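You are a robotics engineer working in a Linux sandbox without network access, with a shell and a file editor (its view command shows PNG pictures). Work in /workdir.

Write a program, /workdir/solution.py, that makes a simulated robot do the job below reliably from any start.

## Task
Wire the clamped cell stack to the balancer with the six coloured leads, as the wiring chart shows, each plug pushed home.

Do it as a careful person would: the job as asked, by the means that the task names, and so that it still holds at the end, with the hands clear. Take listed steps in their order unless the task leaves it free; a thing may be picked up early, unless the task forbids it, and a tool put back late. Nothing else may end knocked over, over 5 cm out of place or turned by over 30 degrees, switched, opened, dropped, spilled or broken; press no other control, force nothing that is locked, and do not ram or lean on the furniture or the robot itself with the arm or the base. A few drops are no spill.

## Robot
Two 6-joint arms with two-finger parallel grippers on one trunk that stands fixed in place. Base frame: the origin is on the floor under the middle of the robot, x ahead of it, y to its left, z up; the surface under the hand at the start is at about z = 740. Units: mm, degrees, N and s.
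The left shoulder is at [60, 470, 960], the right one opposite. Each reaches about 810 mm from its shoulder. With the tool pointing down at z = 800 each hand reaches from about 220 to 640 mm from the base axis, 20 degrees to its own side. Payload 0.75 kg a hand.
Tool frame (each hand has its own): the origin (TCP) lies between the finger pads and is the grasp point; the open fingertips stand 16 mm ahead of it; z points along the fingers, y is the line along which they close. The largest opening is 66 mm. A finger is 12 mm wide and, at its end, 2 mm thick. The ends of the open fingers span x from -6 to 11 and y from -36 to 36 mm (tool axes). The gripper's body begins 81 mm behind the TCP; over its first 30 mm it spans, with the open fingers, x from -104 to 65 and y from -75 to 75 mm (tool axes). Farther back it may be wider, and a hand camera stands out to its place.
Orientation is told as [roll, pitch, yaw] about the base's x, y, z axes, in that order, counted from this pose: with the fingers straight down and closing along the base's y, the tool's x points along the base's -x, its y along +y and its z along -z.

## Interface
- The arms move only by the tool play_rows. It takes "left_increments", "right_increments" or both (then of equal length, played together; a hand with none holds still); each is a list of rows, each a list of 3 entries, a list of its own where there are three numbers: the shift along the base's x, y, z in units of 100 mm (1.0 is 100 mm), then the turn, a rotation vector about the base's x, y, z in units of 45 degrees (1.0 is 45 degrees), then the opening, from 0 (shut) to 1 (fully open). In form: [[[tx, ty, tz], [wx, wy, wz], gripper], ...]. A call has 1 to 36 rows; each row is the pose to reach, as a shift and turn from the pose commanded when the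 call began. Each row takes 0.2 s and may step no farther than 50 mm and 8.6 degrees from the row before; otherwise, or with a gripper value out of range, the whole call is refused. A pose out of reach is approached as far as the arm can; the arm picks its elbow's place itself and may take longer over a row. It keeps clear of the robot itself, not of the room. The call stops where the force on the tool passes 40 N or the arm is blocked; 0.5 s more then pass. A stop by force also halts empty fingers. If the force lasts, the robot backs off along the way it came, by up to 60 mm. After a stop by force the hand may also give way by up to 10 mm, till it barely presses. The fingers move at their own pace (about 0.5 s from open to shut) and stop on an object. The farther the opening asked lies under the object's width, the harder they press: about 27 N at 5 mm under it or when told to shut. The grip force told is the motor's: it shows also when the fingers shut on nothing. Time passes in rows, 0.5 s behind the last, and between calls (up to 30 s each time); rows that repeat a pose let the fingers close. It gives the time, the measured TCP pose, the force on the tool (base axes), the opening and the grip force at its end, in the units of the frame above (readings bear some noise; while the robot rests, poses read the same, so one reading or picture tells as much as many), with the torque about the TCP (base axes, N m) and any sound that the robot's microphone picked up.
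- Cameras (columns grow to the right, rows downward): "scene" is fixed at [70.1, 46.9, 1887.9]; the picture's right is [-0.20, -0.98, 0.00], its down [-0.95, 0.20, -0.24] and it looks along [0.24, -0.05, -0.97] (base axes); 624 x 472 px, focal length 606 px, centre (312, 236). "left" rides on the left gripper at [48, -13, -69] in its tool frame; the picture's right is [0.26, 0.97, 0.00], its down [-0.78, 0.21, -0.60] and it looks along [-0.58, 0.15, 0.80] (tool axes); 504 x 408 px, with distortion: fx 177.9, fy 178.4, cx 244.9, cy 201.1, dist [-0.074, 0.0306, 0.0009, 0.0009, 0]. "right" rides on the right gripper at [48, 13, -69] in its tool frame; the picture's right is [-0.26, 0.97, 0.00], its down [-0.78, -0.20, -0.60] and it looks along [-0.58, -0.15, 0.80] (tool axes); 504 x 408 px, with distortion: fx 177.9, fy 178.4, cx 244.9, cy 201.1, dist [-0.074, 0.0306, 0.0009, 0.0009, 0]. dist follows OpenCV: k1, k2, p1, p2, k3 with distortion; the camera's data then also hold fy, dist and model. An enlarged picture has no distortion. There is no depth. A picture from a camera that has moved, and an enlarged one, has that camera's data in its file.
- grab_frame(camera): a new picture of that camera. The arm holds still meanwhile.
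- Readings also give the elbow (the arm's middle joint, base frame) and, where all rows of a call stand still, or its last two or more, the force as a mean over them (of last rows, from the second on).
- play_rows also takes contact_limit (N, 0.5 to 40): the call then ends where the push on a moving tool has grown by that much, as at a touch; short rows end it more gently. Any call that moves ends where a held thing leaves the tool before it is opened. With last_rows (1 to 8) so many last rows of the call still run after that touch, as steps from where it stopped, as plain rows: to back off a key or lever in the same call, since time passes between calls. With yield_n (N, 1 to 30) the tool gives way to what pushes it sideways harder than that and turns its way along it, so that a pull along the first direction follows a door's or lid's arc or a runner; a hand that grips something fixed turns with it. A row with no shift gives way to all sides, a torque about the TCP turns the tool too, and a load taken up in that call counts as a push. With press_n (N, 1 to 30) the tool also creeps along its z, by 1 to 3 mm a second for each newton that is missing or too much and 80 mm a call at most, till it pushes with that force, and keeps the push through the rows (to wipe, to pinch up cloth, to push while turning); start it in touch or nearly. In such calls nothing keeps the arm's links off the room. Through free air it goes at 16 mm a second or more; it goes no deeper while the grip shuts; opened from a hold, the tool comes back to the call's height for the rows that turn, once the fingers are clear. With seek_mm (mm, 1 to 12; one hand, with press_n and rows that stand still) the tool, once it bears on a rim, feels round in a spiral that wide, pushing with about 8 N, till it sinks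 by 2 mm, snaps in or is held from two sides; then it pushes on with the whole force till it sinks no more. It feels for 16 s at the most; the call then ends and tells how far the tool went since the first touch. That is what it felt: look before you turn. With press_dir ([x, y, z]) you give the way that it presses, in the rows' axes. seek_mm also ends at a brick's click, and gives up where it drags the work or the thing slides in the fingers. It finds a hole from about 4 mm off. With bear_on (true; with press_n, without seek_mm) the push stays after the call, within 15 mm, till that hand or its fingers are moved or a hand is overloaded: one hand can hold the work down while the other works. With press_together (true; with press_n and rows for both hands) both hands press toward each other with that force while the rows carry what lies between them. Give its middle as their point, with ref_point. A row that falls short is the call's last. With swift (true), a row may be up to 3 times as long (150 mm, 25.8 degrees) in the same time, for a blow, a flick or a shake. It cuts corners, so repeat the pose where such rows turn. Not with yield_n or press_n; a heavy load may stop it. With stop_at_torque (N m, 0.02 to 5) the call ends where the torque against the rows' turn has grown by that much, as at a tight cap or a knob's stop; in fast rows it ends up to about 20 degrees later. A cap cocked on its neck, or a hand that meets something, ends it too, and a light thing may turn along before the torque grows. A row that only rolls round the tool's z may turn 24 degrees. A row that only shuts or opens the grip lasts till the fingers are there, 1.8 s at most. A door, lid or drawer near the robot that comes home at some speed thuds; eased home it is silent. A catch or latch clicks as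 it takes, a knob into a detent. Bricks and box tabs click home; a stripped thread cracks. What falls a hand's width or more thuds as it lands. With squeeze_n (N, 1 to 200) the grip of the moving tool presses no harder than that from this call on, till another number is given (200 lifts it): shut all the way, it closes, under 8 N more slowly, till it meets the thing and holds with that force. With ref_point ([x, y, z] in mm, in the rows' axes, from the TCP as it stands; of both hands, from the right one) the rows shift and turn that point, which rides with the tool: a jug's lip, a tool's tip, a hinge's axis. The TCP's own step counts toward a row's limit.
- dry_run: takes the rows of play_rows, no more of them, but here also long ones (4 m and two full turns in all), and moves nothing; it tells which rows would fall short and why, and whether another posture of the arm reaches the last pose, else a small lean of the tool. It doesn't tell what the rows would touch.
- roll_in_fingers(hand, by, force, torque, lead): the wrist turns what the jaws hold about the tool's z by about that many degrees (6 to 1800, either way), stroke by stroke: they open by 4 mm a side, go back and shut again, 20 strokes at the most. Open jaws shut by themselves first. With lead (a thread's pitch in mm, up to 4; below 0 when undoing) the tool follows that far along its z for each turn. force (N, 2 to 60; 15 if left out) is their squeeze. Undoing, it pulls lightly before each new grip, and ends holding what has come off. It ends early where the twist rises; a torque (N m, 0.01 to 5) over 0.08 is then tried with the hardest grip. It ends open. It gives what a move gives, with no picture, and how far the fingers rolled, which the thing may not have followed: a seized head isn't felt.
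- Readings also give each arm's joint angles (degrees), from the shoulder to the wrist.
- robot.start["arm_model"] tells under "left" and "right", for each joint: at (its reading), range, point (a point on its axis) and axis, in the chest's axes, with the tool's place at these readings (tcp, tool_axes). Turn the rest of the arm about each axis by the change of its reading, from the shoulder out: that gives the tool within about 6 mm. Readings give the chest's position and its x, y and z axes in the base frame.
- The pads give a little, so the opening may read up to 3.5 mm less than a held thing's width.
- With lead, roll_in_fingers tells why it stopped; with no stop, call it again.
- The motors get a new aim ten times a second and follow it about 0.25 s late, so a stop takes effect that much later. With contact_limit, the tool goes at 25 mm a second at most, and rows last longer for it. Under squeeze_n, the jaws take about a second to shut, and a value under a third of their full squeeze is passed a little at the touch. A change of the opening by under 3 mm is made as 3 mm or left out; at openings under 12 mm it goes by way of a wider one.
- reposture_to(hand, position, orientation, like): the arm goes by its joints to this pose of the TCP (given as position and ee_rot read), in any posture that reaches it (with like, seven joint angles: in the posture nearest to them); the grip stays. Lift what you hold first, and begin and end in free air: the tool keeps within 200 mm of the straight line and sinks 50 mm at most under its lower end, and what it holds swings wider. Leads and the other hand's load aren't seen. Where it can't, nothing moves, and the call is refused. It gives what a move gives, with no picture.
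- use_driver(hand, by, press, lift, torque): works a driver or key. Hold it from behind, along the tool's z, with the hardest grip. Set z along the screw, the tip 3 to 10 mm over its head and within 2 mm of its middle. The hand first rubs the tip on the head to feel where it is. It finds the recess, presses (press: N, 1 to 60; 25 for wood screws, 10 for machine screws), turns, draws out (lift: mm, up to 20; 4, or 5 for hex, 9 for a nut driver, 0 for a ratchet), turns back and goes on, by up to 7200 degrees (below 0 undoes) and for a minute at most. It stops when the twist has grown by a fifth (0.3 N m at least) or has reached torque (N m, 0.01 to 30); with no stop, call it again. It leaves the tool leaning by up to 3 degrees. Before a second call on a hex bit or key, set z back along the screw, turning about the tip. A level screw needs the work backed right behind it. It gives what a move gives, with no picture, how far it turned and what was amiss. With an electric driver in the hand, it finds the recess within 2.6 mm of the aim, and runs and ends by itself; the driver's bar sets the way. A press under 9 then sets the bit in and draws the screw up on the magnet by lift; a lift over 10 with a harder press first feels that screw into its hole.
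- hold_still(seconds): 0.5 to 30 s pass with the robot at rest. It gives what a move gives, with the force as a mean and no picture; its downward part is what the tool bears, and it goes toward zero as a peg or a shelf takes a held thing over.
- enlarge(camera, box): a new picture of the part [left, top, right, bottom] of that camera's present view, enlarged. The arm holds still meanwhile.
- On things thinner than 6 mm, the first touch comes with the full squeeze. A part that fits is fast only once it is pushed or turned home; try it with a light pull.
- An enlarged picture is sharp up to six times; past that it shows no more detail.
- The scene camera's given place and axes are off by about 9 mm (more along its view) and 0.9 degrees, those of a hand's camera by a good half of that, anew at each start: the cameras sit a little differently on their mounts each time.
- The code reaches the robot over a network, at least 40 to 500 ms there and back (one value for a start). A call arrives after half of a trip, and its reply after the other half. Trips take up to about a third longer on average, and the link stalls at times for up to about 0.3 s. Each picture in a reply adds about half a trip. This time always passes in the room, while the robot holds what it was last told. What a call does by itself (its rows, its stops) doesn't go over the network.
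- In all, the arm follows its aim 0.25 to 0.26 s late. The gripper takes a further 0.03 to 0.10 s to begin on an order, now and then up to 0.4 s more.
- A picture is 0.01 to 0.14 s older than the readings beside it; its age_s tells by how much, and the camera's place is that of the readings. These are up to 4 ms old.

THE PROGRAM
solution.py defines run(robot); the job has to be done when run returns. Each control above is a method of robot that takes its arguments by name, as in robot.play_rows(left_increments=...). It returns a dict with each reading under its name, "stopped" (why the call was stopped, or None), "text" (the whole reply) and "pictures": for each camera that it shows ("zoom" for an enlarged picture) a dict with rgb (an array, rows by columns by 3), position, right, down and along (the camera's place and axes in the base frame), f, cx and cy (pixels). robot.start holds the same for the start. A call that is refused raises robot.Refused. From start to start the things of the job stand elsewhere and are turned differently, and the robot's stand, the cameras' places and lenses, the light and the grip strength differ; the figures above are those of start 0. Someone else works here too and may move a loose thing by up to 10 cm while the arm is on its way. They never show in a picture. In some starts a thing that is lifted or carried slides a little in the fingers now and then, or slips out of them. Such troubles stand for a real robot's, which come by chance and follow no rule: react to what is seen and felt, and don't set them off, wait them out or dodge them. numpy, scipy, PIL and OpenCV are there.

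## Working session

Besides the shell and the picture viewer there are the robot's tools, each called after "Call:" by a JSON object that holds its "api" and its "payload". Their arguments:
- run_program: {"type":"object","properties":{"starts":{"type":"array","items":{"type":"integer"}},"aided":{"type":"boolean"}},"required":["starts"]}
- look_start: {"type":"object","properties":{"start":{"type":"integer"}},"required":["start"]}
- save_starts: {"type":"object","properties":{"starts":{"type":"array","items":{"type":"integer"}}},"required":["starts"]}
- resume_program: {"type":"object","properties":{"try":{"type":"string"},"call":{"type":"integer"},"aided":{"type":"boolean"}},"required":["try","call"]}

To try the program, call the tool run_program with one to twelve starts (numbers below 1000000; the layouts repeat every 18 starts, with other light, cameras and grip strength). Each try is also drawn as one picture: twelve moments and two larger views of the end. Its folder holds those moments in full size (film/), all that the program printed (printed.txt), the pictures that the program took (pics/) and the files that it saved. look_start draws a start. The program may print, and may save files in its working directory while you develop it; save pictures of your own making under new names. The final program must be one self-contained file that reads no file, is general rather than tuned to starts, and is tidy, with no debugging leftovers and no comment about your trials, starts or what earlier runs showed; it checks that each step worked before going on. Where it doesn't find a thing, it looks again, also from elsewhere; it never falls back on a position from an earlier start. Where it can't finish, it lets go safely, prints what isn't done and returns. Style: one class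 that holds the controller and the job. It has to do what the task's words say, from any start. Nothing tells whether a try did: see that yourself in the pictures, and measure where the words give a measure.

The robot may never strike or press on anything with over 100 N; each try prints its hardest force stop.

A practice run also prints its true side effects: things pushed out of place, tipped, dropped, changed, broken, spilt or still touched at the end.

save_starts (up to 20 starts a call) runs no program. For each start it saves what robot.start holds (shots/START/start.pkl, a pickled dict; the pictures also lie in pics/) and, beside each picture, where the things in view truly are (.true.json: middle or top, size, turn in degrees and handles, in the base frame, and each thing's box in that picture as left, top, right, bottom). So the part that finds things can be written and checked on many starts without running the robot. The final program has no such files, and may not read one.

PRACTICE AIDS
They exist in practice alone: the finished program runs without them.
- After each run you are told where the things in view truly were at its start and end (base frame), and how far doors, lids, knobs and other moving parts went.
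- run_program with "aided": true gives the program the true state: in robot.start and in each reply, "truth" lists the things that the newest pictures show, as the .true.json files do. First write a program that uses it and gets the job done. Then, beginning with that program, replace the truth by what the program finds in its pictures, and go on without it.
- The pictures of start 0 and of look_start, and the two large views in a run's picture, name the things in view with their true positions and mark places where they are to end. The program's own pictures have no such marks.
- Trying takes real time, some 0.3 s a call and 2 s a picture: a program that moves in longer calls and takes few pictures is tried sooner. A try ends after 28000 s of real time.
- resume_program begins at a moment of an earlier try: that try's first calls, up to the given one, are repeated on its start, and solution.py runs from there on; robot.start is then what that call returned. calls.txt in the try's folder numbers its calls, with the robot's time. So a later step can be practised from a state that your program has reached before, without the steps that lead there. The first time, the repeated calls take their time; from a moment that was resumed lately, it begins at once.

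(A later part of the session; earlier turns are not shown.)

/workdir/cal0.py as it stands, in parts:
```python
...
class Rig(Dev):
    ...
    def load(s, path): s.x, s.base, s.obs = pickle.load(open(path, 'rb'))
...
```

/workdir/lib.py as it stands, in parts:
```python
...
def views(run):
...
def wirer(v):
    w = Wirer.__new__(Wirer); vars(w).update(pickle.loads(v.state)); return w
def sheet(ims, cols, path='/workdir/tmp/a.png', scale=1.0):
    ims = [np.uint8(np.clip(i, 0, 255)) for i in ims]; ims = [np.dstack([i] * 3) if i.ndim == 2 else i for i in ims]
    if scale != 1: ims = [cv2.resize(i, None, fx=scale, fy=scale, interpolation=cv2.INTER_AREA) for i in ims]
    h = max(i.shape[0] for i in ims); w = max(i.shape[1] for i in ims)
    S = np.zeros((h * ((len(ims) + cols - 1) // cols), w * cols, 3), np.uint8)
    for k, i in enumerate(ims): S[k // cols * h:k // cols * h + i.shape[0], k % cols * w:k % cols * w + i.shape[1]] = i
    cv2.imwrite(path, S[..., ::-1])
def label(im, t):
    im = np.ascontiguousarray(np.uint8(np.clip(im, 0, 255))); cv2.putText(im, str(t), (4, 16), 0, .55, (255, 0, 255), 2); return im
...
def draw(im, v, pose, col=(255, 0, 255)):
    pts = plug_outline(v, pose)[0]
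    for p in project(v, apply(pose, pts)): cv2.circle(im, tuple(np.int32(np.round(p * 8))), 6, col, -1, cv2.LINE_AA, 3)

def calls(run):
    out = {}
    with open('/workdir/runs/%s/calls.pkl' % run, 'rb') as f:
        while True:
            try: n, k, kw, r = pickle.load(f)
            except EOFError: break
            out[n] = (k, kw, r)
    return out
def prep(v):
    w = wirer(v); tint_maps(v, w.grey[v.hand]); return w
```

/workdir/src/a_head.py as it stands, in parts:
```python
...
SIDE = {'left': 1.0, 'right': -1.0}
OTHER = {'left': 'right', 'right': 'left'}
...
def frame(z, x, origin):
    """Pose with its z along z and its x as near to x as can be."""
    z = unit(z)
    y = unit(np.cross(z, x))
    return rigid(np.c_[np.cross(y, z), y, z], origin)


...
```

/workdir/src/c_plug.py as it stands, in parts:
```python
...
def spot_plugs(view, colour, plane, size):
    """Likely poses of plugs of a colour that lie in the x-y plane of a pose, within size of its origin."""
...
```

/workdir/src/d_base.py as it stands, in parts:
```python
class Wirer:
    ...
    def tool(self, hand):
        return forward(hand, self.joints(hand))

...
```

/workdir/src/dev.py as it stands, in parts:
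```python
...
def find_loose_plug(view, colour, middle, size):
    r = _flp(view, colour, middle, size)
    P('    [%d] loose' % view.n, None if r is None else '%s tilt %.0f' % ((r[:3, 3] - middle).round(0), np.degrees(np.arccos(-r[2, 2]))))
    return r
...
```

```bash
cd /workdir; cat runs/026_start3/bench.txt; grep -A3 -m3 -i "time_s\|seek\|felt" runs/026_start3/out.txt | cut -c1-300 | head -30; grep STOP runs/026_start3/out.txt
```

```text
-60 0 0 A h0 4.9 [-0.6  0.1  1.6] [-0.2  1.1 -2.5] [ -0.3   1.3 -10. ] IN t 3.3 154 False
-60 0 0 B h0 4.4 [-0.1 -0.2  1.7] [  0.3   1.5 -10. ] [  0.4   1.5 -10. ] IN t 19.9 169 False
-60 0 0 C h0 4.9 [-0.6  0.   2.2] [  0.5   1.1 -10. ] [  0.8   1.  -10.1] IN t 7.5 181 False
-60 0 0 D h0 5.9 [0.4 0.  0.7] [ 0.1  1.7 -9.7] [ 0.9  1.7 -9.8] IN t 7.5 198 False
-60 1.2 0 A h0 4.4 [ 0.6 -0.1  1.5] [ 1.4 -0.  -0.8] [ 2.  -0.1 -1. ] -- t 3.4 216 False
-60 1.2 0 B h0 6.4 [ 1.  -0.1  1.3] [-0.6  0.9 -7.9] [-0.2  0.9 -7.9] IN t 9.3 232 False
-60 1.2 0 C h0 3.0 [0.9 0.2 1.6] [ 1.   1.4 -9.9] [ 1.3  1.5 -9.9] IN t 7.5 245 False
-60 1.2 0 D h0 3.1 [ 0.8  0.5 -1.6] [ 1.2  0.2 -1.7] [ 1.6  0.2 -1.7] -- t 7.5 265 False
-60 1.2 180 A h0 1.7 [-1.4  0.2  1.2] [-1.   0.1 -3.2] [-0.8  0.5 -9.9] IN t 3.4 283 False
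-60 1.2 180 B h0 5.3 [-1.7  0.1  0.7] [-0.4  0.7 -9.9] [ -0.3   0.8 -10. ] IN t 19.9 297 False
-60 1.2 180 C h0 5.7 [-1.1 -0.3 -1. ] [  0.6   1.  -11.2] [  1.    0.8 -11.5] IN t 7.5 313 False
-60 1.2 180 D h0 2.4 [-1.3 -0.3  0.1] [-0.7  0.6 -6. ] [-0.6  0.5 -9.5] IN t 7.5 337 False
-60 1.2 90 A h0 5.3 [ 0.1  1.  -0.9] [ 0.6  0.8 -1.9] [ 1.2  0.6 -1.8] -- t 3.3 352 False
-60 1.2 90 B h0 6.6 [-1.   1.4 -0.6] [-0.3  1.7 -9.5] [-0.2  1.7 -9.5] IN t 19.8 370 False
-60 1.2 90 C h0 3.9 [-0.4  1.8 -0.9] [  0.4   1.4 -10.3] [  0.7   1.4 -10.4] IN t 7.5 391 False
-60 1.2 90 D h0 4.2 [-0.5  1.   1.2] [-0.8  1.3 -9.8] [ -0.2   1.3 -10.2] IN t 7.5 408 False
-60 1.2 270 A h0 3.0 [ 0.2 -1.2  2.5] [ 0.8 -2.2 -0.3] [ 1.5 -2.1 -0.4] -- t 3.3 425 False
-60 1.2 270 B h0 6.7 [-0.5 -1.2  1.5] [ -0.3   1.2 -10.5] [ -0.3   1.2 -10.5] IN t 19.9 437 False
-60 1.2 270 C h0 3.6 [ 0.2 -1.8  1.3] [ 2.3 -2.3 -0.8] [ 2.8 -2.3 -0.9] -- t 7.5 455 False
-60 1.2 270 D h0 3.5 [ 0.  -1.3  1.4] [ 0.7 -1.4 -0.7] [ 1.6 -1.4 -0.7] -- t 7.5 474 False
-60 2.2 0 A h0 3.8 [2.7 0.2 2.3] [ 1.9  0.3 -0.6] [ 2.1  0.3 -0.8] -- t 3.4 494 False
-60 2.2 0 B h0 5.4 [2.8 0.1 1.8] [ 5.   0.8 -0.4] [ 5.1  0.7 -0.5] -- t 19.7 511 False
-60 2.2 0 C h0 4.1 [ 1.8  0.4 -0.4] [ 4.   0.3 -0.6] [ 4.7  0.4 -0.6] -- t 7.5 530 False
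-60 2.2 0 D h0 4.3 [2.5 0.2 1.7] [ 1.9  0.9 -0.7] [ 2.2  0.9 -0.7] -- t 7.5 545 False
-60 2.2 180 A h0 3.9 [-1.3 -0.4  0.8] [-1.1  0.9 -3.4] [-0.9  0.9 -9.8] IN t 3.3 570 False
-60 2.2 180 B h0 5.9 [-2.3 -0.1  0. ] [  0.7   1.2 -11.1] [  0.7   1.2 -11.2] IN t 19.9 584 False
-60 2.2 180 C h0 3.5 [-2.4  0.3  2.3] [ -0.1   1.9 -11.1] [  0.3   1.7 -11.3] IN t 7.5 603 False
-60 2.2 180 D h0 6.9 [-1.8 -0.1 -0.3] [-0.2  1.4 -6. ] [-0.   1.6 -9.1] IN t 7.5 623 False
-60 2.2 90 A h0 2.7 [ 0.   1.9 -0.8] [ 1.1  1.8 -1.5] [ 1.9  1.7 -1.5] -- t 3.4 643 False
-60 2.2 90 B h0 3.0 [0.1 2.6 2. ] [ 0.1  2.2 -9. ] [ 0.5  2.4 -9.1] IN t 9.5 658 False
-60 2.2 90 C h0 3.6 [ 0.3  1.8 -1.7] [ 1.4  1.5 -2.2] [ 1.8  1.1 -2.3] -- t 7.5 677 False
-60 2.2 90 D h0 5.4 [ 0.3  1.8 -0.9] [ 1.8  3.3 -0.4] [ 2.7  3.4 -0.4] -- t 7.6 696 False
180 0 0 A h0 4.6 [0.1 0.3 2.2] [-0.3  0.6 -4.2] [  0.2   0.3 -11. ] IN t 3.3 715 False
180 0 0 B h0 6.8 [-0.2  0.5  1.3] [ 0.3  1.5 -9.5] [  1.7   0.7 -10.3] IN t 5.7 731 False
180 0 0 C h0 3.4 [-0.3  0.3  1.2] [  0.8   0.5 -11.6] [  1.1   0.3 -12.1] IN t 7.5 749 False
180 0 0 D h0 6.4 [-0.4 -0.2 -1.1] [ 0.4  0.5 -6.5] [  1.5   0.1 -11.2] IN t 7.5 763 False
180 1.2 0 A h0 4.8 [-0.6 -1.   0.4] [-0.2 -0.9 -2.2] [  1.4  -0.3 -10.2] IN t 3.3 788 False
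180 1.2 0 B h0 3.6 [ 1.6 -0.4  2.1] [  1.5  -0.6 -10.6] [  3.5  -1.2 -11.5] IN t 9.3 808 False
180 1.2 0 C h0 3.3 [ 0.8 -0.2 -0.8] [ 1.   0.2 -9.5] [ 1.7 -0.2 -9.8] IN t 7.5 828 False
180 1.2 0 D h0 4.5 [1.  0.3 2. ] [ 0.6  0.5 -5.3] [  1.8   0.  -11.9] IN t 7.5 842 False
180 1.2 180 A h0 5.1 [0.9 1.8 0.7] [ 2.3  0.9 -1. ] [ 3.8  0.4 -1.1] -- t 3.3 862 False
180 1.2 180 B h0 5.0 [-1.1  0.   0.3] [ -0.2   0.4 -12.2] [  1.4  -0.3 -12.7] IN t 5.1 879 False
180 1.2 180 C h0 5.4 [-1.2  0.   1.2] [  0.5   0.1 -11.7] [  0.9   0.1 -12.1] IN t 7.5 892 False
180 1.2 180 D h0 3.3 [-1.2  0.3  0.6] [  0.2   0.2 -11.2] [  0.6   0.1 -12.6] IN t 7.4 912 False
180 1.2 90 A h0 3.3 [0.4 0.9 0.9] [ 0.2  0.3 -3.8] [  2.1  -0.  -10.5] IN t 3.3 930 False
180 1.2 90 B h0 4.2 [0.2 1.2 1.6] [  1.2   0.1 -10.3] [  3.1  -0.9 -11.6] IN t 7.6 948 False
180 1.2 90 C h0 4.8 [0.5 1.6 1.8] [  0.2   0.8 -11.3] [  0.6   0.7 -11.8] IN t 7.5 965 False
180 1.2 90 D h0 4.5 [-0.3  1.3  2.5] [ 0.   1.2 -9.7] [  0.9   1.  -11. ] IN t 7.5 981 False
180 1.2 270 A h0 4.7 [ 0.2 -1.2  0.3] [ 1.1 -0.9 -0.5] [ 2.3 -1.1 -0.4] -- t 3.3 1006 False
180 1.2 270 B h0 2.2 [ 0.8 -0.6  0.9] [ 2.9 -1.2 -1.3] [ 3.6 -1.4 -1.3] -- t 19.5 1027 False
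180 1.2 270 C h0 4.5 [ 0.9 -0.4 -0.9] [ 0.7 -0.  -2.3] [ 1.4 -0.3 -2.3] -- t 7.5 1050 False
180 1.2 270 D h0 1.9 [ 0.4 -1.3  1.7] [ 1.1 -1.6 -1.5] [ 2.  -1.8 -1.5] -- t 7.5 1071 False
180 2.2 0 A h0 5.5 [ 3.6  0.6 -0.1] [ 5.6  0.7 -1.2] [ 8.4 -0.  -1.7] -- t 3.3 1090 False
180 2.2 0 B h0 4.5 [3.1 0.5 0.7] [ 4.7 -0.4 -1.6] [ 6.1 -0.2 -2. ] -- t 19.8 1109 False
180 2.2 0 C h0 6.9 [ 2.   0.2 -1.5] [  0.2   0.2 -11.3] [  0.8  -0.2 -12.1] IN t 7.5 1127 False
180 2.2 0 D h0 2.9 [ 1.7 -0.   0.5] [  0.3  -0.5 -10.4] [  1.3  -0.7 -11.5] IN t 7.5 1147 False
180 2.2 180 A h0 5.9 [-2.6 -0.   0.9] [-1.9 -1.1 -1.6] [  1.   -0.2 -11.5] IN t 3.4 1162 False
180 2.2 180 B h0 2.2 [-2.1 -0.3  2.2] [  0.    0.  -12.3] [  1.3  -0.4 -12.5] IN t 5.3 1181 False
180 2.2 180 C h0 2.9 [-2.2 -0.2  1.6] [  0.2  -0.1 -11.6] [  0.6  -0.1 -12.2] IN t 7.5 1198 False
180 2.2 180 D h0 3.3 [-2.4 -0.2  0.9] [ 0.2  0.2 -7.7] [  1.5  -0.2 -10.9] IN t 7.5 1215 False
180 2.2 90 A h0 5.9 [-0.2  2.   1.1] [ 0.5  1.8 -1.7] [  1.2   0.8 -10.6] IN t 3.3 1229 False
180 2.2 90 B h0 2.5 [-0.4  2.1  0.9] [ -0.    0.5 -12.1] [  1.4   0.2 -11.9] IN t 5.2 1245 False
180 2.2 90 C h0 4.8 [1.  3.3 0.8] [ 2.   4.2 -1.6] [ 2.5  4.1 -1.6] -- t 7.5 1268 False
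180 2.2 90 D h0 5.4 [0.5 2.  0.5] [-0.2  0.7 -6.4] [  0.3   0.7 -12.4] IN t 7.5 1288 False
time_s: 235.1
left_position: [286.6, 432.5, 1045.9]
left_ee_rot: [-3.4, 0.3, 4.2]
left_force: [1.1, -0.9, 0.9]
--
time_s: 314.4
left_position: [286.4, 432.6, 1046.2]
left_ee_rot: [-3.5, 0.3, 4.2]
left_force: [0.7, -0.4, -0.8]
--
time_s: 405.9
left_position: [286.4, 432.6, 1046.3]
left_ee_rot: [-3.5, 0.2, 4.1]
left_force: [0.3, -0.1, -0.6]
   [173] STOP stopped in row 8 (right hand): the force on the tool passed its limit at 40 N (the readings are from after the
   [233] STOP stopped in row 4 (right hand): it sank and bears again, or is held from two sides; the commanded pose is now t
   [659] STOP stopped in row 4 (right hand): it sank and bears again, or is held from two sides; the commanded pose is now t
   [732] STOP stopped in row 4 (right hand): it sank and bears again, or is held from two sides; the commanded pose is now t
   [809] STOP stopped in row 4 (right hand): it sank and bears again, or is held from two sides; the commanded pose is now t
   [880] STOP stopped in row 4 (right hand): it sank and bears again, or is held from two sides; the commanded pose is now t
   [949] STOP stopped in row 4 (right hand): it sank and bears again, or is held from two sides; the commanded pose is now t
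   [1182] STOP stopped in row 4 (right hand): it sank and bears again, or is held from two sides; the commanded pose is now t
   [1246] STOP stopped in row 4 (right hand): it sank and bears again, or is held from two sides; the commanded pose is now t
```

```bash
cd /workdir && grep -v approach runs/025_start3/out.txt | cut -c1-170 | tail -22; python3 show.py 025_start3 tag=catch lo=450 hi=480 draw=0 cols=4 s=0.8
```

```text
[420-420] check_hold['right'] -> True lean39.8 corner[-2.5  0.2 -2.3] yaw0.2 roll-1.7 op11.8
[419-420] sight_socket['right', '2'] -> * [1.2 0.2 0.2] tip-m [ 2.1  2.2 38.1]
[429-429] check_hold['right'] -> True lean41.4 corner[-2.6  0.1 -2.4] yaw-0.3 roll-2.0 op11.8
[428-429] sight_socket['right', '2'] -> * [ 1.2 -0.3  0.4] tip-m [0.3 1.6 3.3]
[435-436] press['right'] -> None 12 z -11.8 F[-4.3 -3.1  8.7]
   thread 2 True az-90 q[  26.   37.   99.   75.   44. -120.] tip [  0.7   2.  -11.8] tilt [1.2 1.3]
   [437] heard: snap
[436-437] press['right'] -> None 28 z -17.1 F[-5.7 -3.4 30.9]
[437-438] press['right'] -> None 1 z -16.9 F[2.  2.2 9.3]
[436-438] press_home['right'] -> True z 44.4 F[2.  2.2 9.3]
[372-441] connect['right'] -> True 
[316-441] wire['yellow'] -> True 
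MARK black call 442 t 549.9
[442-446] aim[] -> * c49 left op28 lean0 st3 at [-109.  117. -116.] az173 lit7
[446-457] close_on['left'] -> True op 11.8 miss [-1.5 -1.5  2.1]
[458-459] check_hold['left'] -> True lean-0.6 corner[-6.6  1.1  2.3] yaw0.5 roll-0.5 op11.8
[459-460] hoist['left'] -> True 
[442-460] fetch['black'] -> left 
[460-460] meeting_point['left'] -> * fmt ValueError('setting an array element with a sequence. The requested array has an inhomogeneous shape after 1 dimensions. The dete
[462-479] catch['right'] -> False 
[442-479] wire['black'] -> False 
MARK end call 480 t 621.9
6
```

View /workdir/tmp/a.png

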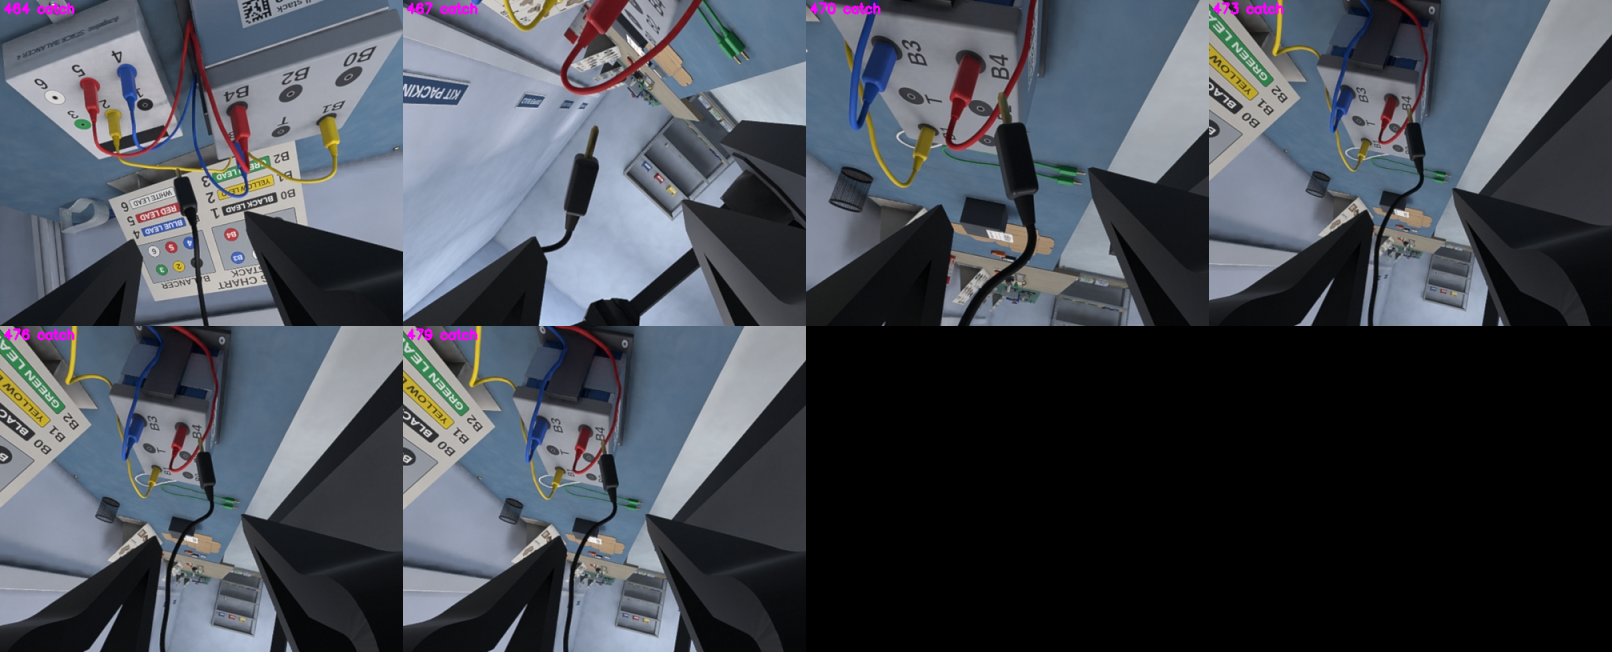

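```bash
cd /workdir && cat > m20.py <<'E'
from lib import *
run = sys.argv[1]; V = views(run); ims = []
for v in V:
    if v.n in [int(a) for a in sys.argv[2:]]:
        w = prep(v); colour = w.held[OTHER[v.hand]].colour; middle = v.target
        eye = v.camera[:3, 3]
        flats = spot_plugs(v, colour, frame(eye - middle, Z, middle), 110)
        print(v.n, colour, 'dist', np.linalg.norm(eye - middle).round(0), 'flats', len(flats), 'mid', (middle - w.panel['stack'][:3, 3]).round(0))
        r = find_loose_plug(v, colour, middle, 110)
        im = v.rgb.copy()
        for f in flats: draw(im, v, f, (0, 255, 255))
        if r is not None: draw(im, v, r); print('   ', (r[:3, 3] - middle).round(0), r[:3, 2])
        ims += [label(im, v.n), np.dstack([v.tint['brass'], v.tint[colour], v.tint['dark']]) * 255]
sheet(ims, 4, scale=0.8)
E
python3 m20.py 025_start3 464 467 470 473
```

```text
464 black dist 186.0 flats 3 mid [-94. -89.  78.]
    [  8. -49.  -5.] [ 0.75  0.49 -0.44]
467 black dist 147.0 flats 1 mid [ -86. -137.   72.]
    [ 4. 35. 23.] [ 0.41 -0.13 -0.9 ]
470 black dist 147.0 flats 3 mid [ -81. -102.   95.]
473 black dist 189.0 flats 3 mid [ -81. -102.   95.]
```

View /workdir/tmp/a.png

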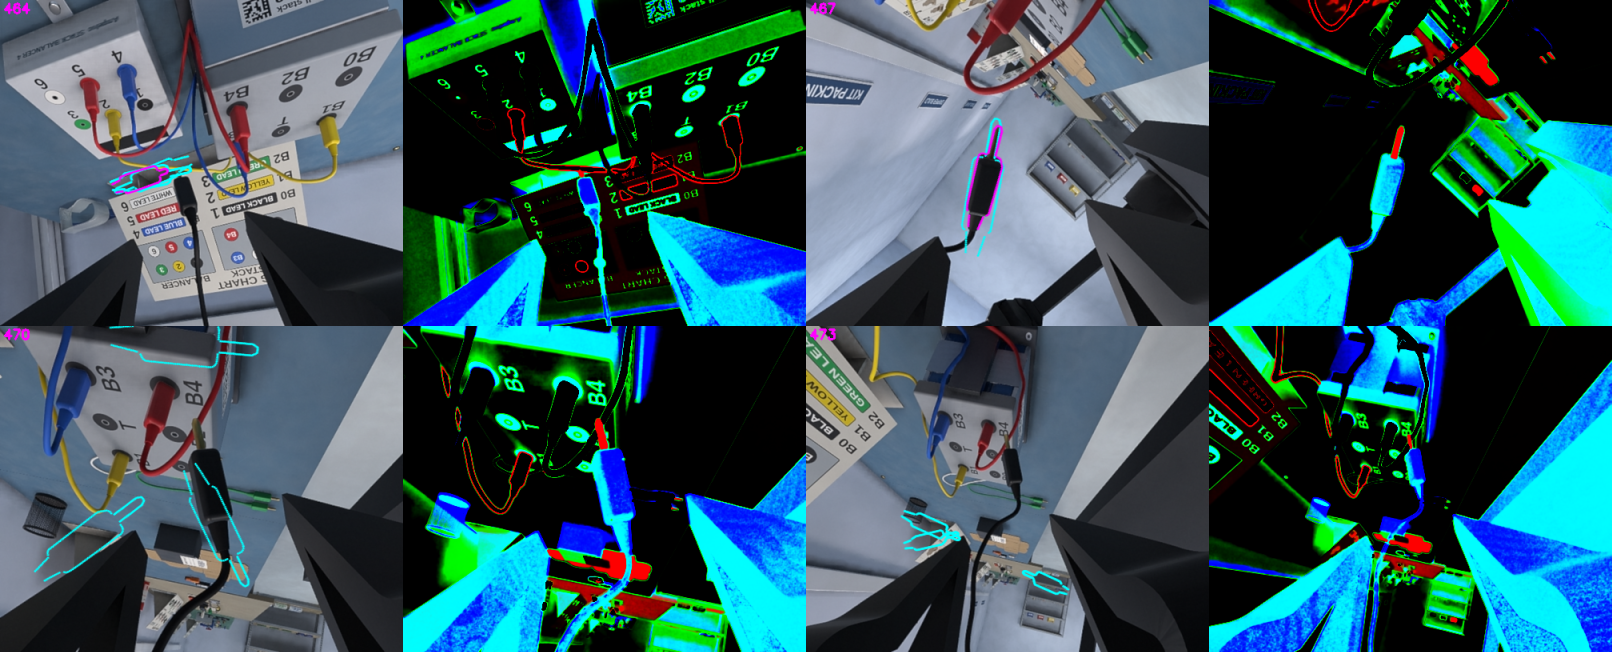

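```bash
cd /workdir && grep -v approach runs/025_start0/out.txt | cut -c1-170 | tail -22; python3 - <<'E'
from lib import *
run='025_start0'; V=views(run); C=calls(run); w=wirer(V[-1])
for n in range(94,108):
    if n not in C: continue
    k,kw,r=C[n]
    if k=='enlarge': print(n,'look',kw['camera']); continue
    w.reading=r
    print(n,k,r['time_s'],[ (h[0],w.tool(h)[:3,3].round(0),w.tool(h)[:3,2].round(1),r[h+'_opening']) for h in SIDE], r['stopped'])
print(w.panel['stack'][:3,3], w.table)
E
ls runs/025_start0/film | head -20
```

```text
search True 65
search True 70
MARK blue call 70 t 98.1
[70-73] aim[] -> * c50 right op28 lean0 st-3 at [ -99. -264. -117.] az-169 lit11
[73-79] close_on['right'] -> True op 12.0 miss [0.3 0.9 0.6]
[80-81] check_hold['right'] -> True lean1.1 corner[-5.6  0.3 -3.6] yaw0.9 roll-0.9 op12.0
[81-82] hoist['right'] -> True 
[70-82] fetch['blue'] -> right 
[82-82] meeting_point['right'] -> * fmt ValueError('setting an array element with a sequence. The requested array has an inhomogeneous shape after 1 dimensions. The detec
[88-95] close_on['left'] -> True op 12.0 miss [0.5 0.8 0.3]
[95-96] check_hold['left'] -> True lean41.3 corner[-7.5 -0.  -0.2] yaw-0.3 roll1.4 op12.0
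[84-96] catch['left'] -> True 
[96-97] check_hold['right'] -> True lean0.1 corner[-6.2  0.2 -3.9] yaw0.0 roll-0.6 op12.0
[98-98] meeting_point['left'] -> * fmt ValueError('setting an array element with a sequence. The requested array has an inhomogeneous shape after 1 dimensions. The detect
[102-107] catch['right'] -> False 
[70-107] wire['blue'] -> False 
MARK end call 108 t 160.5
94 play_rows 135.4 [('l', array([273.,  34., 964.]), array([ 0.8, -0. , -0.6]), 45.2), ('r', array([ 237.,   34., 1417.]), array([-0.1,  1. ,  0.1]), 12.0)] None
95 play_rows 136.6 [('l', array([274.,  35., 964.]), array([ 0.8, -0. , -0.6]), 12.0), ('r', array([ 237.,   34., 1417.]), array([-0.1,  1. ,  0.1]), 12.0)] None
96 look left
97 look right
98 play_rows 142.3 [('l', array([ 327.,  106., 1074.]), array([ 0.7, -0.1, -0.7]), 12.0), ('r', array([ 321., -248., 1093.]), array([ 0.4,  0.3, -0.9]), 12.0)] None
99 play_rows 147.6 [('l', array([ 286.,   85., 1393.]), array([ 0.6, -0.8, -0.3]), 12.0), ('r', array([289.,  99., 979.]), array([-0.1,  1. ,  0. ]), 12.0)] None
100 play_rows 148.8 [('l', array([ 285.,   88., 1410.]), array([ 0.6, -0.8, -0.2]), 12.0), ('r', array([290.,  99., 958.]), array([-0.1,  1. , -0. ]), 44.8)] None
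101 play_rows 150.6 [('l', array([ 284.,   88., 1410.]), array([ 0.6, -0.8, -0.2]), 12.0), ('r', array([292.,  41., 946.]), array([-0.1,  1. , -0. ]), 44.8)] None
102 hold_still 154.2 [('l', array([ 284.,   89., 1411.]), array([ 0.6, -0.8, -0.2]), 12.0), ('r', array([291.,  40., 947.]), array([-0.1,  1. , -0. ]), 44.8)] None
103 play_rows 157.0 [('l', array([ 284.,   89., 1412.]), array([ 0.6, -0.8, -0.2]), 12.0), ('r', array([ 317.,   59., 1014.]), array([-0.1,  0.7, -0.7]), 44.8)] None
104 look right
105 hold_still 159.7 [('l', array([ 284.,   89., 1413.]), array([ 0.6, -0.8, -0.2]), 12.0), ('r', array([ 318.,   59., 1016.]), array([-0.1,  0.7, -0.7]), 44.8)] None
106 play_rows 160.5 [('l', array([ 284.,   89., 1413.]), array([ 0.6, -0.8, -0.2]), 12.0), ('r', array([ 314.,   63., 1024.]), array([-0.1,  0.7, -0.7]), 44.8)] None
107 look right
[390.76  38.77 862.76] 740.8294812301998
00_0s.png
01_11s.png
02_21s.png
03_39s.png
04_55s.png
05_68s.png
06_81s.png
07_98s.png
08_110s.png
09_132s.png
10_151s.png
11_161s.png
```

View /workdir/runs/025_start0/film.png

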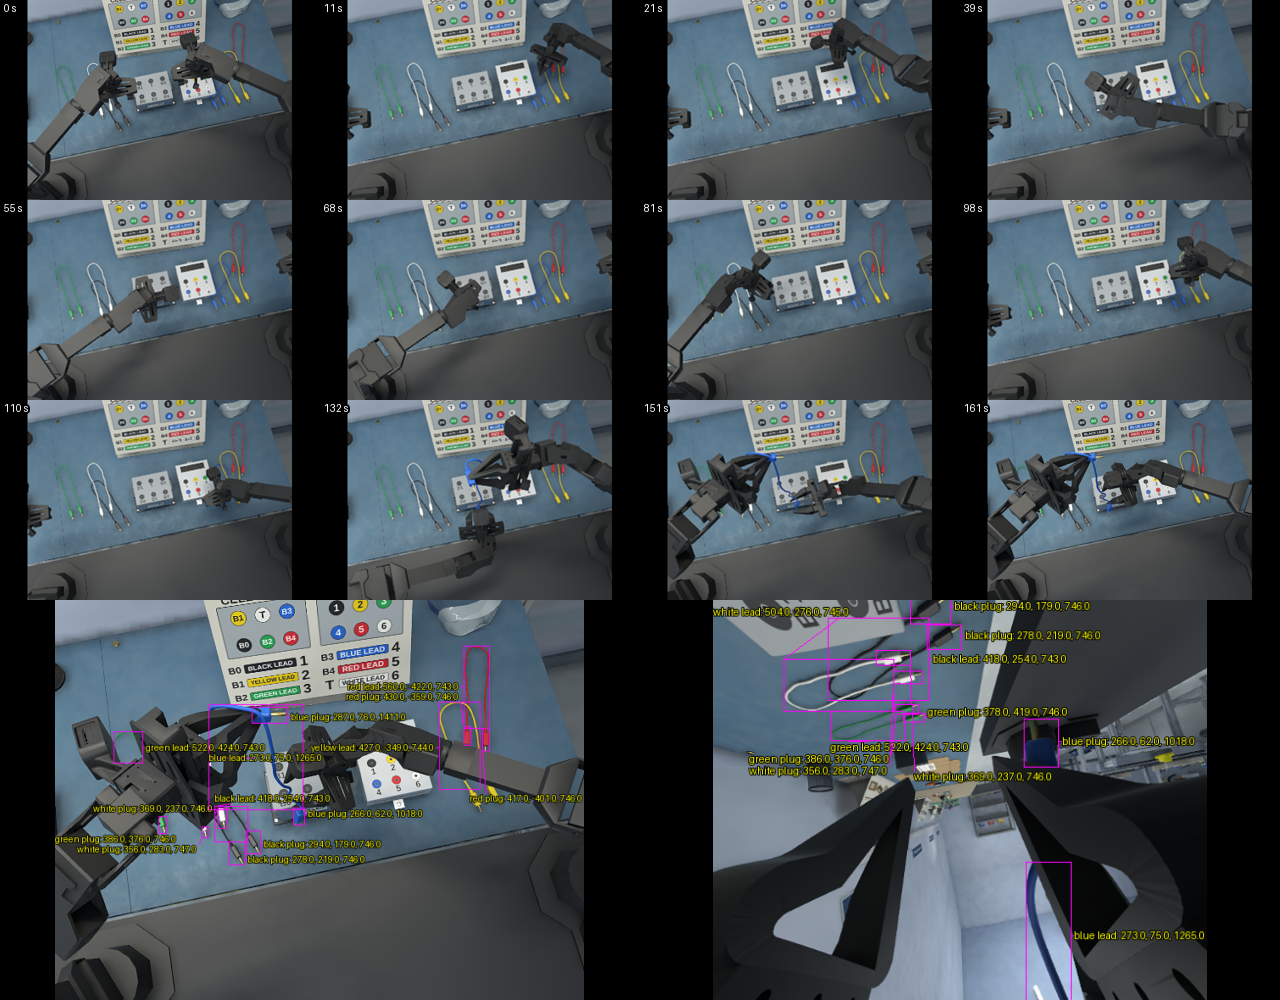

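```bash
cd /workdir && python3 - <<'E'
import json,glob
f=sorted(glob.glob('shots/*/pics/*scene.true.json')+glob.glob('shots/*/*scene*.true.json'))[0]
d=json.load(open(f)); d=d if isinstance(d,list) else d.get('things',d)
for t in d: print({k:v for k,v in t.items() if k!='box'})
from lib import *
C=calls('025_start3')
print([ (n,r['right_opening'],r['right_gripper_force']) for n,(k,kw,r) in C.items() if k!='enlarge' and n<20])
print(C[136][2]['text'][:1500])
E
ls shots | tr '\n' ' '; ls runs | tr '\n' ' '
```

```text
{'name': 'green lead', 'centre': [522.0, 424.0, 743.0], 'corners': [[405.0, 425.0, 746.0], [413.0, 381.0, 746.0], [620.0, 424.0, 742.0], [611.0, 461.0, 742.0]], 'top_z': 746.0}
{'name': 'green plug', 'centre': [378.0, 419.0, 746.0], 'size': [13.0, 13.0, 60.0], 'yaw': -80.0, 'tilt': 90, 'foot_top_z': [740.0, 753.0]}
{'name': 'green plug', 'centre': [386.0, 376.0, 746.0], 'size': [13.0, 13.0, 60.0], 'yaw': -80.0, 'tilt': 90, 'foot_top_z': [740.0, 753.0]}
{'name': 'white lead', 'centre': [504.0, 276.0, 745.0], 'corners': [[384.0, 286.0, 747.0], [397.0, 237.0, 746.0], [602.0, 278.0, 742.0], [591.0, 315.0, 742.0]], 'top_z': 747.0}
{'name': 'white plug', 'centre': [356.0, 283.0, 747.0], 'size': [13.0, 13.0, 60.0], 'yaw': -84.0, 'tilt': 90, 'foot_top_z': [740.0, 753.0]}
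{'name': 'white plug', 'centre': [369.0, 237.0, 746.0], 'size': [13.0, 13.0, 60.0], 'yaw': -89.0, 'tilt': 90, 'foot_top_z': [740.0, 753.0]}
{'name': 'black lead', 'centre': [418.0, 254.0, 743.0], 'corners': [[304.0, 230.0, 746.0], [321.0, 188.0, 746.0], [512.0, 277.0, 742.0], [495.0, 311.0, 742.0]], 'top_z': 746.0}
{'name': 'black plug', 'centre': [278.0, 219.0, 746.0], 'size': [13.0, 13.0, 60.0], 'yaw': -68.0, 'tilt': 90, 'foot_top_z': [740.0, 753.0]}
{'name': 'black plug', 'centre': [294.0, 179.0, 746.0], 'size': [13.0, 13.0, 60.0], 'yaw': -71.0, 'tilt': 90, 'foot_top_z': [740.0, 753.0]}
{'name': 'blue lead', 'centre': [388.0, -277.0, 752.0], 'corners': [[319.0, -268.0, 747.0], [452.0, -339.0, 743.0], [472.0, -290.0, 742.0], [319.0, -213.0, 765.0]], 'top_z': 788.0}
{'name': 'blue plug', 'centre': [283.0, -229.0, 746.0], 'size': [13.0, 13.0, 60.0], 'yaw': -79.0, 'tilt': 90, 'foot_top_z': [740.0, 753.0]}
{'name': 'blue plug', 'centre': [291.0, -273.0, 746.0], 'size': [13.0, 13.0, 60.0], 'yaw': -80.0, 'tilt': 90, 'foot_top_z': [740.0, 753.0]}
{'name': 'red lead', 'centre': [560.0, -422.0, 743.0], 'corners': [[444.0, -409.0, 746.0], [644.0, -470.0, 742.0], [661.0, -438.0, 742.0], [457.0, -367.0, 746.0]], 'top_z': 746.0}
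{'name': 'red plug', 'centre': [430.0, -359.0, 746.0], 'size': [13.0, 13.0, 60.0], 'yaw': -107.0, 'tilt': 90, 'foot_top_z': [740.0, 753.0]}
{'name': 'red plug', 'centre': [417.0, -401.0, 746.0], 'size': [13.0, 13.0, 60.0], 'yaw': -107.0, 'tilt': 90, 'foot_top_z': [740.0, 753.0]}
{'name': 'yellow lead', 'centre': [427.0, -349.0, 745.0], 'corners': [[309.0, -332.0, 747.0], [317.0, -375.0, 746.0], [519.0, -375.0, 746.0], [511.0, -319.0, 743.0]], 'top_z': 750.0}
[(1, 65.9, 0.1), (2, 0.0, 25.6), (4, 0.0, 25.6), (6, 0.0, 25.8), (8, 0.0, 25.5), (10, 0.0, 25.4), (12, 0.0, 25.3), (14, 0.0, 25.8), (16, 0.0, 25.6), (18, 0.0, 25.6)]
time_s: 180.2
left_position: [464.9, 44.0, 880.7]
left_ee_rot: [-5.9, -51.4, 7.2]
left_force: [-6.4, 5.4, 28.8]
left_mean force: [-7.24, 5.56, 24.71]
left_torque: [0.67, 0.1, 0.24]
left_opening: 12.2
left_gripper_force: 32.8
left_joint angles: [59.7, 38.7, 0.0, 81.9, -63.8, 48.8, 104.3]
left_elbow: [178.0, 267.8, 1157.0]
right_position: [366.9, -206.2, 1081.6]
right_ee_rot: [-0.5, -44.2, 57.8]
right_force: [-0.2, 1.2, -1.5]
right_mean force: [-0.17, -0.22, 0.09]
right_torque: [0.01, -0.01, 0.02]
right_opening: 11.8
right_gripper_force: 32.9
right_joint angles: [32.4, -15.6, 0.0, 113.2, 24.9, 43.7, -37.4]
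right_elbow: [40.1, -482.1, 1265.2]
left joints allow a turn about the tool's z of: [280.0, -70.0]
chest position: [-0.6, 0.3, 960.0]
chest axes: [[1.0, 0.0, 0.0007], [0.0, 1.0, -0.0002], [-0.0007, 0.0002, 1.0]]
heard: snap
0 1 10 11 12 13 14 15 16 17 2 3 4 5 6 7 8 9 002_start16 003_start16 004_start3 004_start8 005_start3 005_start8 006_start8 007_start8 008_start8 009_start8 010_start8 011_start8 012_start8 013_start8 014_start8 015_start8 016_start8 017_start1 017_start15 018_start0 018_start11 018_start13 018_start17 018_start2 018_start22 018_start25 018_start34 018_start6 018_start9 019_start0 019_start1 019_start2 019_start25 019_start3 019_start4 019_start5 019_start6 020_start2 020_start4 020_start6 021_start2 021_start4 022_start2 022_start3 022_start6 023_start3 024_start3 025_start0 025_start2 025_start3 025_start6 026_start3 
```

```bash
cd /workdir && python3 - <<'E'
from lib import *
import json
ims=[]
for s in range(18):
    st=pickle.load(open('shots/%d/start.pkl'%s,'rb')); im=st['pictures']['scene']['rgb']
    ims.append(label(cv2.resize(im[:170,130:500],None,fx=1.1,fy=1.1,interpolation=cv2.INTER_CUBIC),s))
sheet(ims,4)
E
```

```text
(no output)
```

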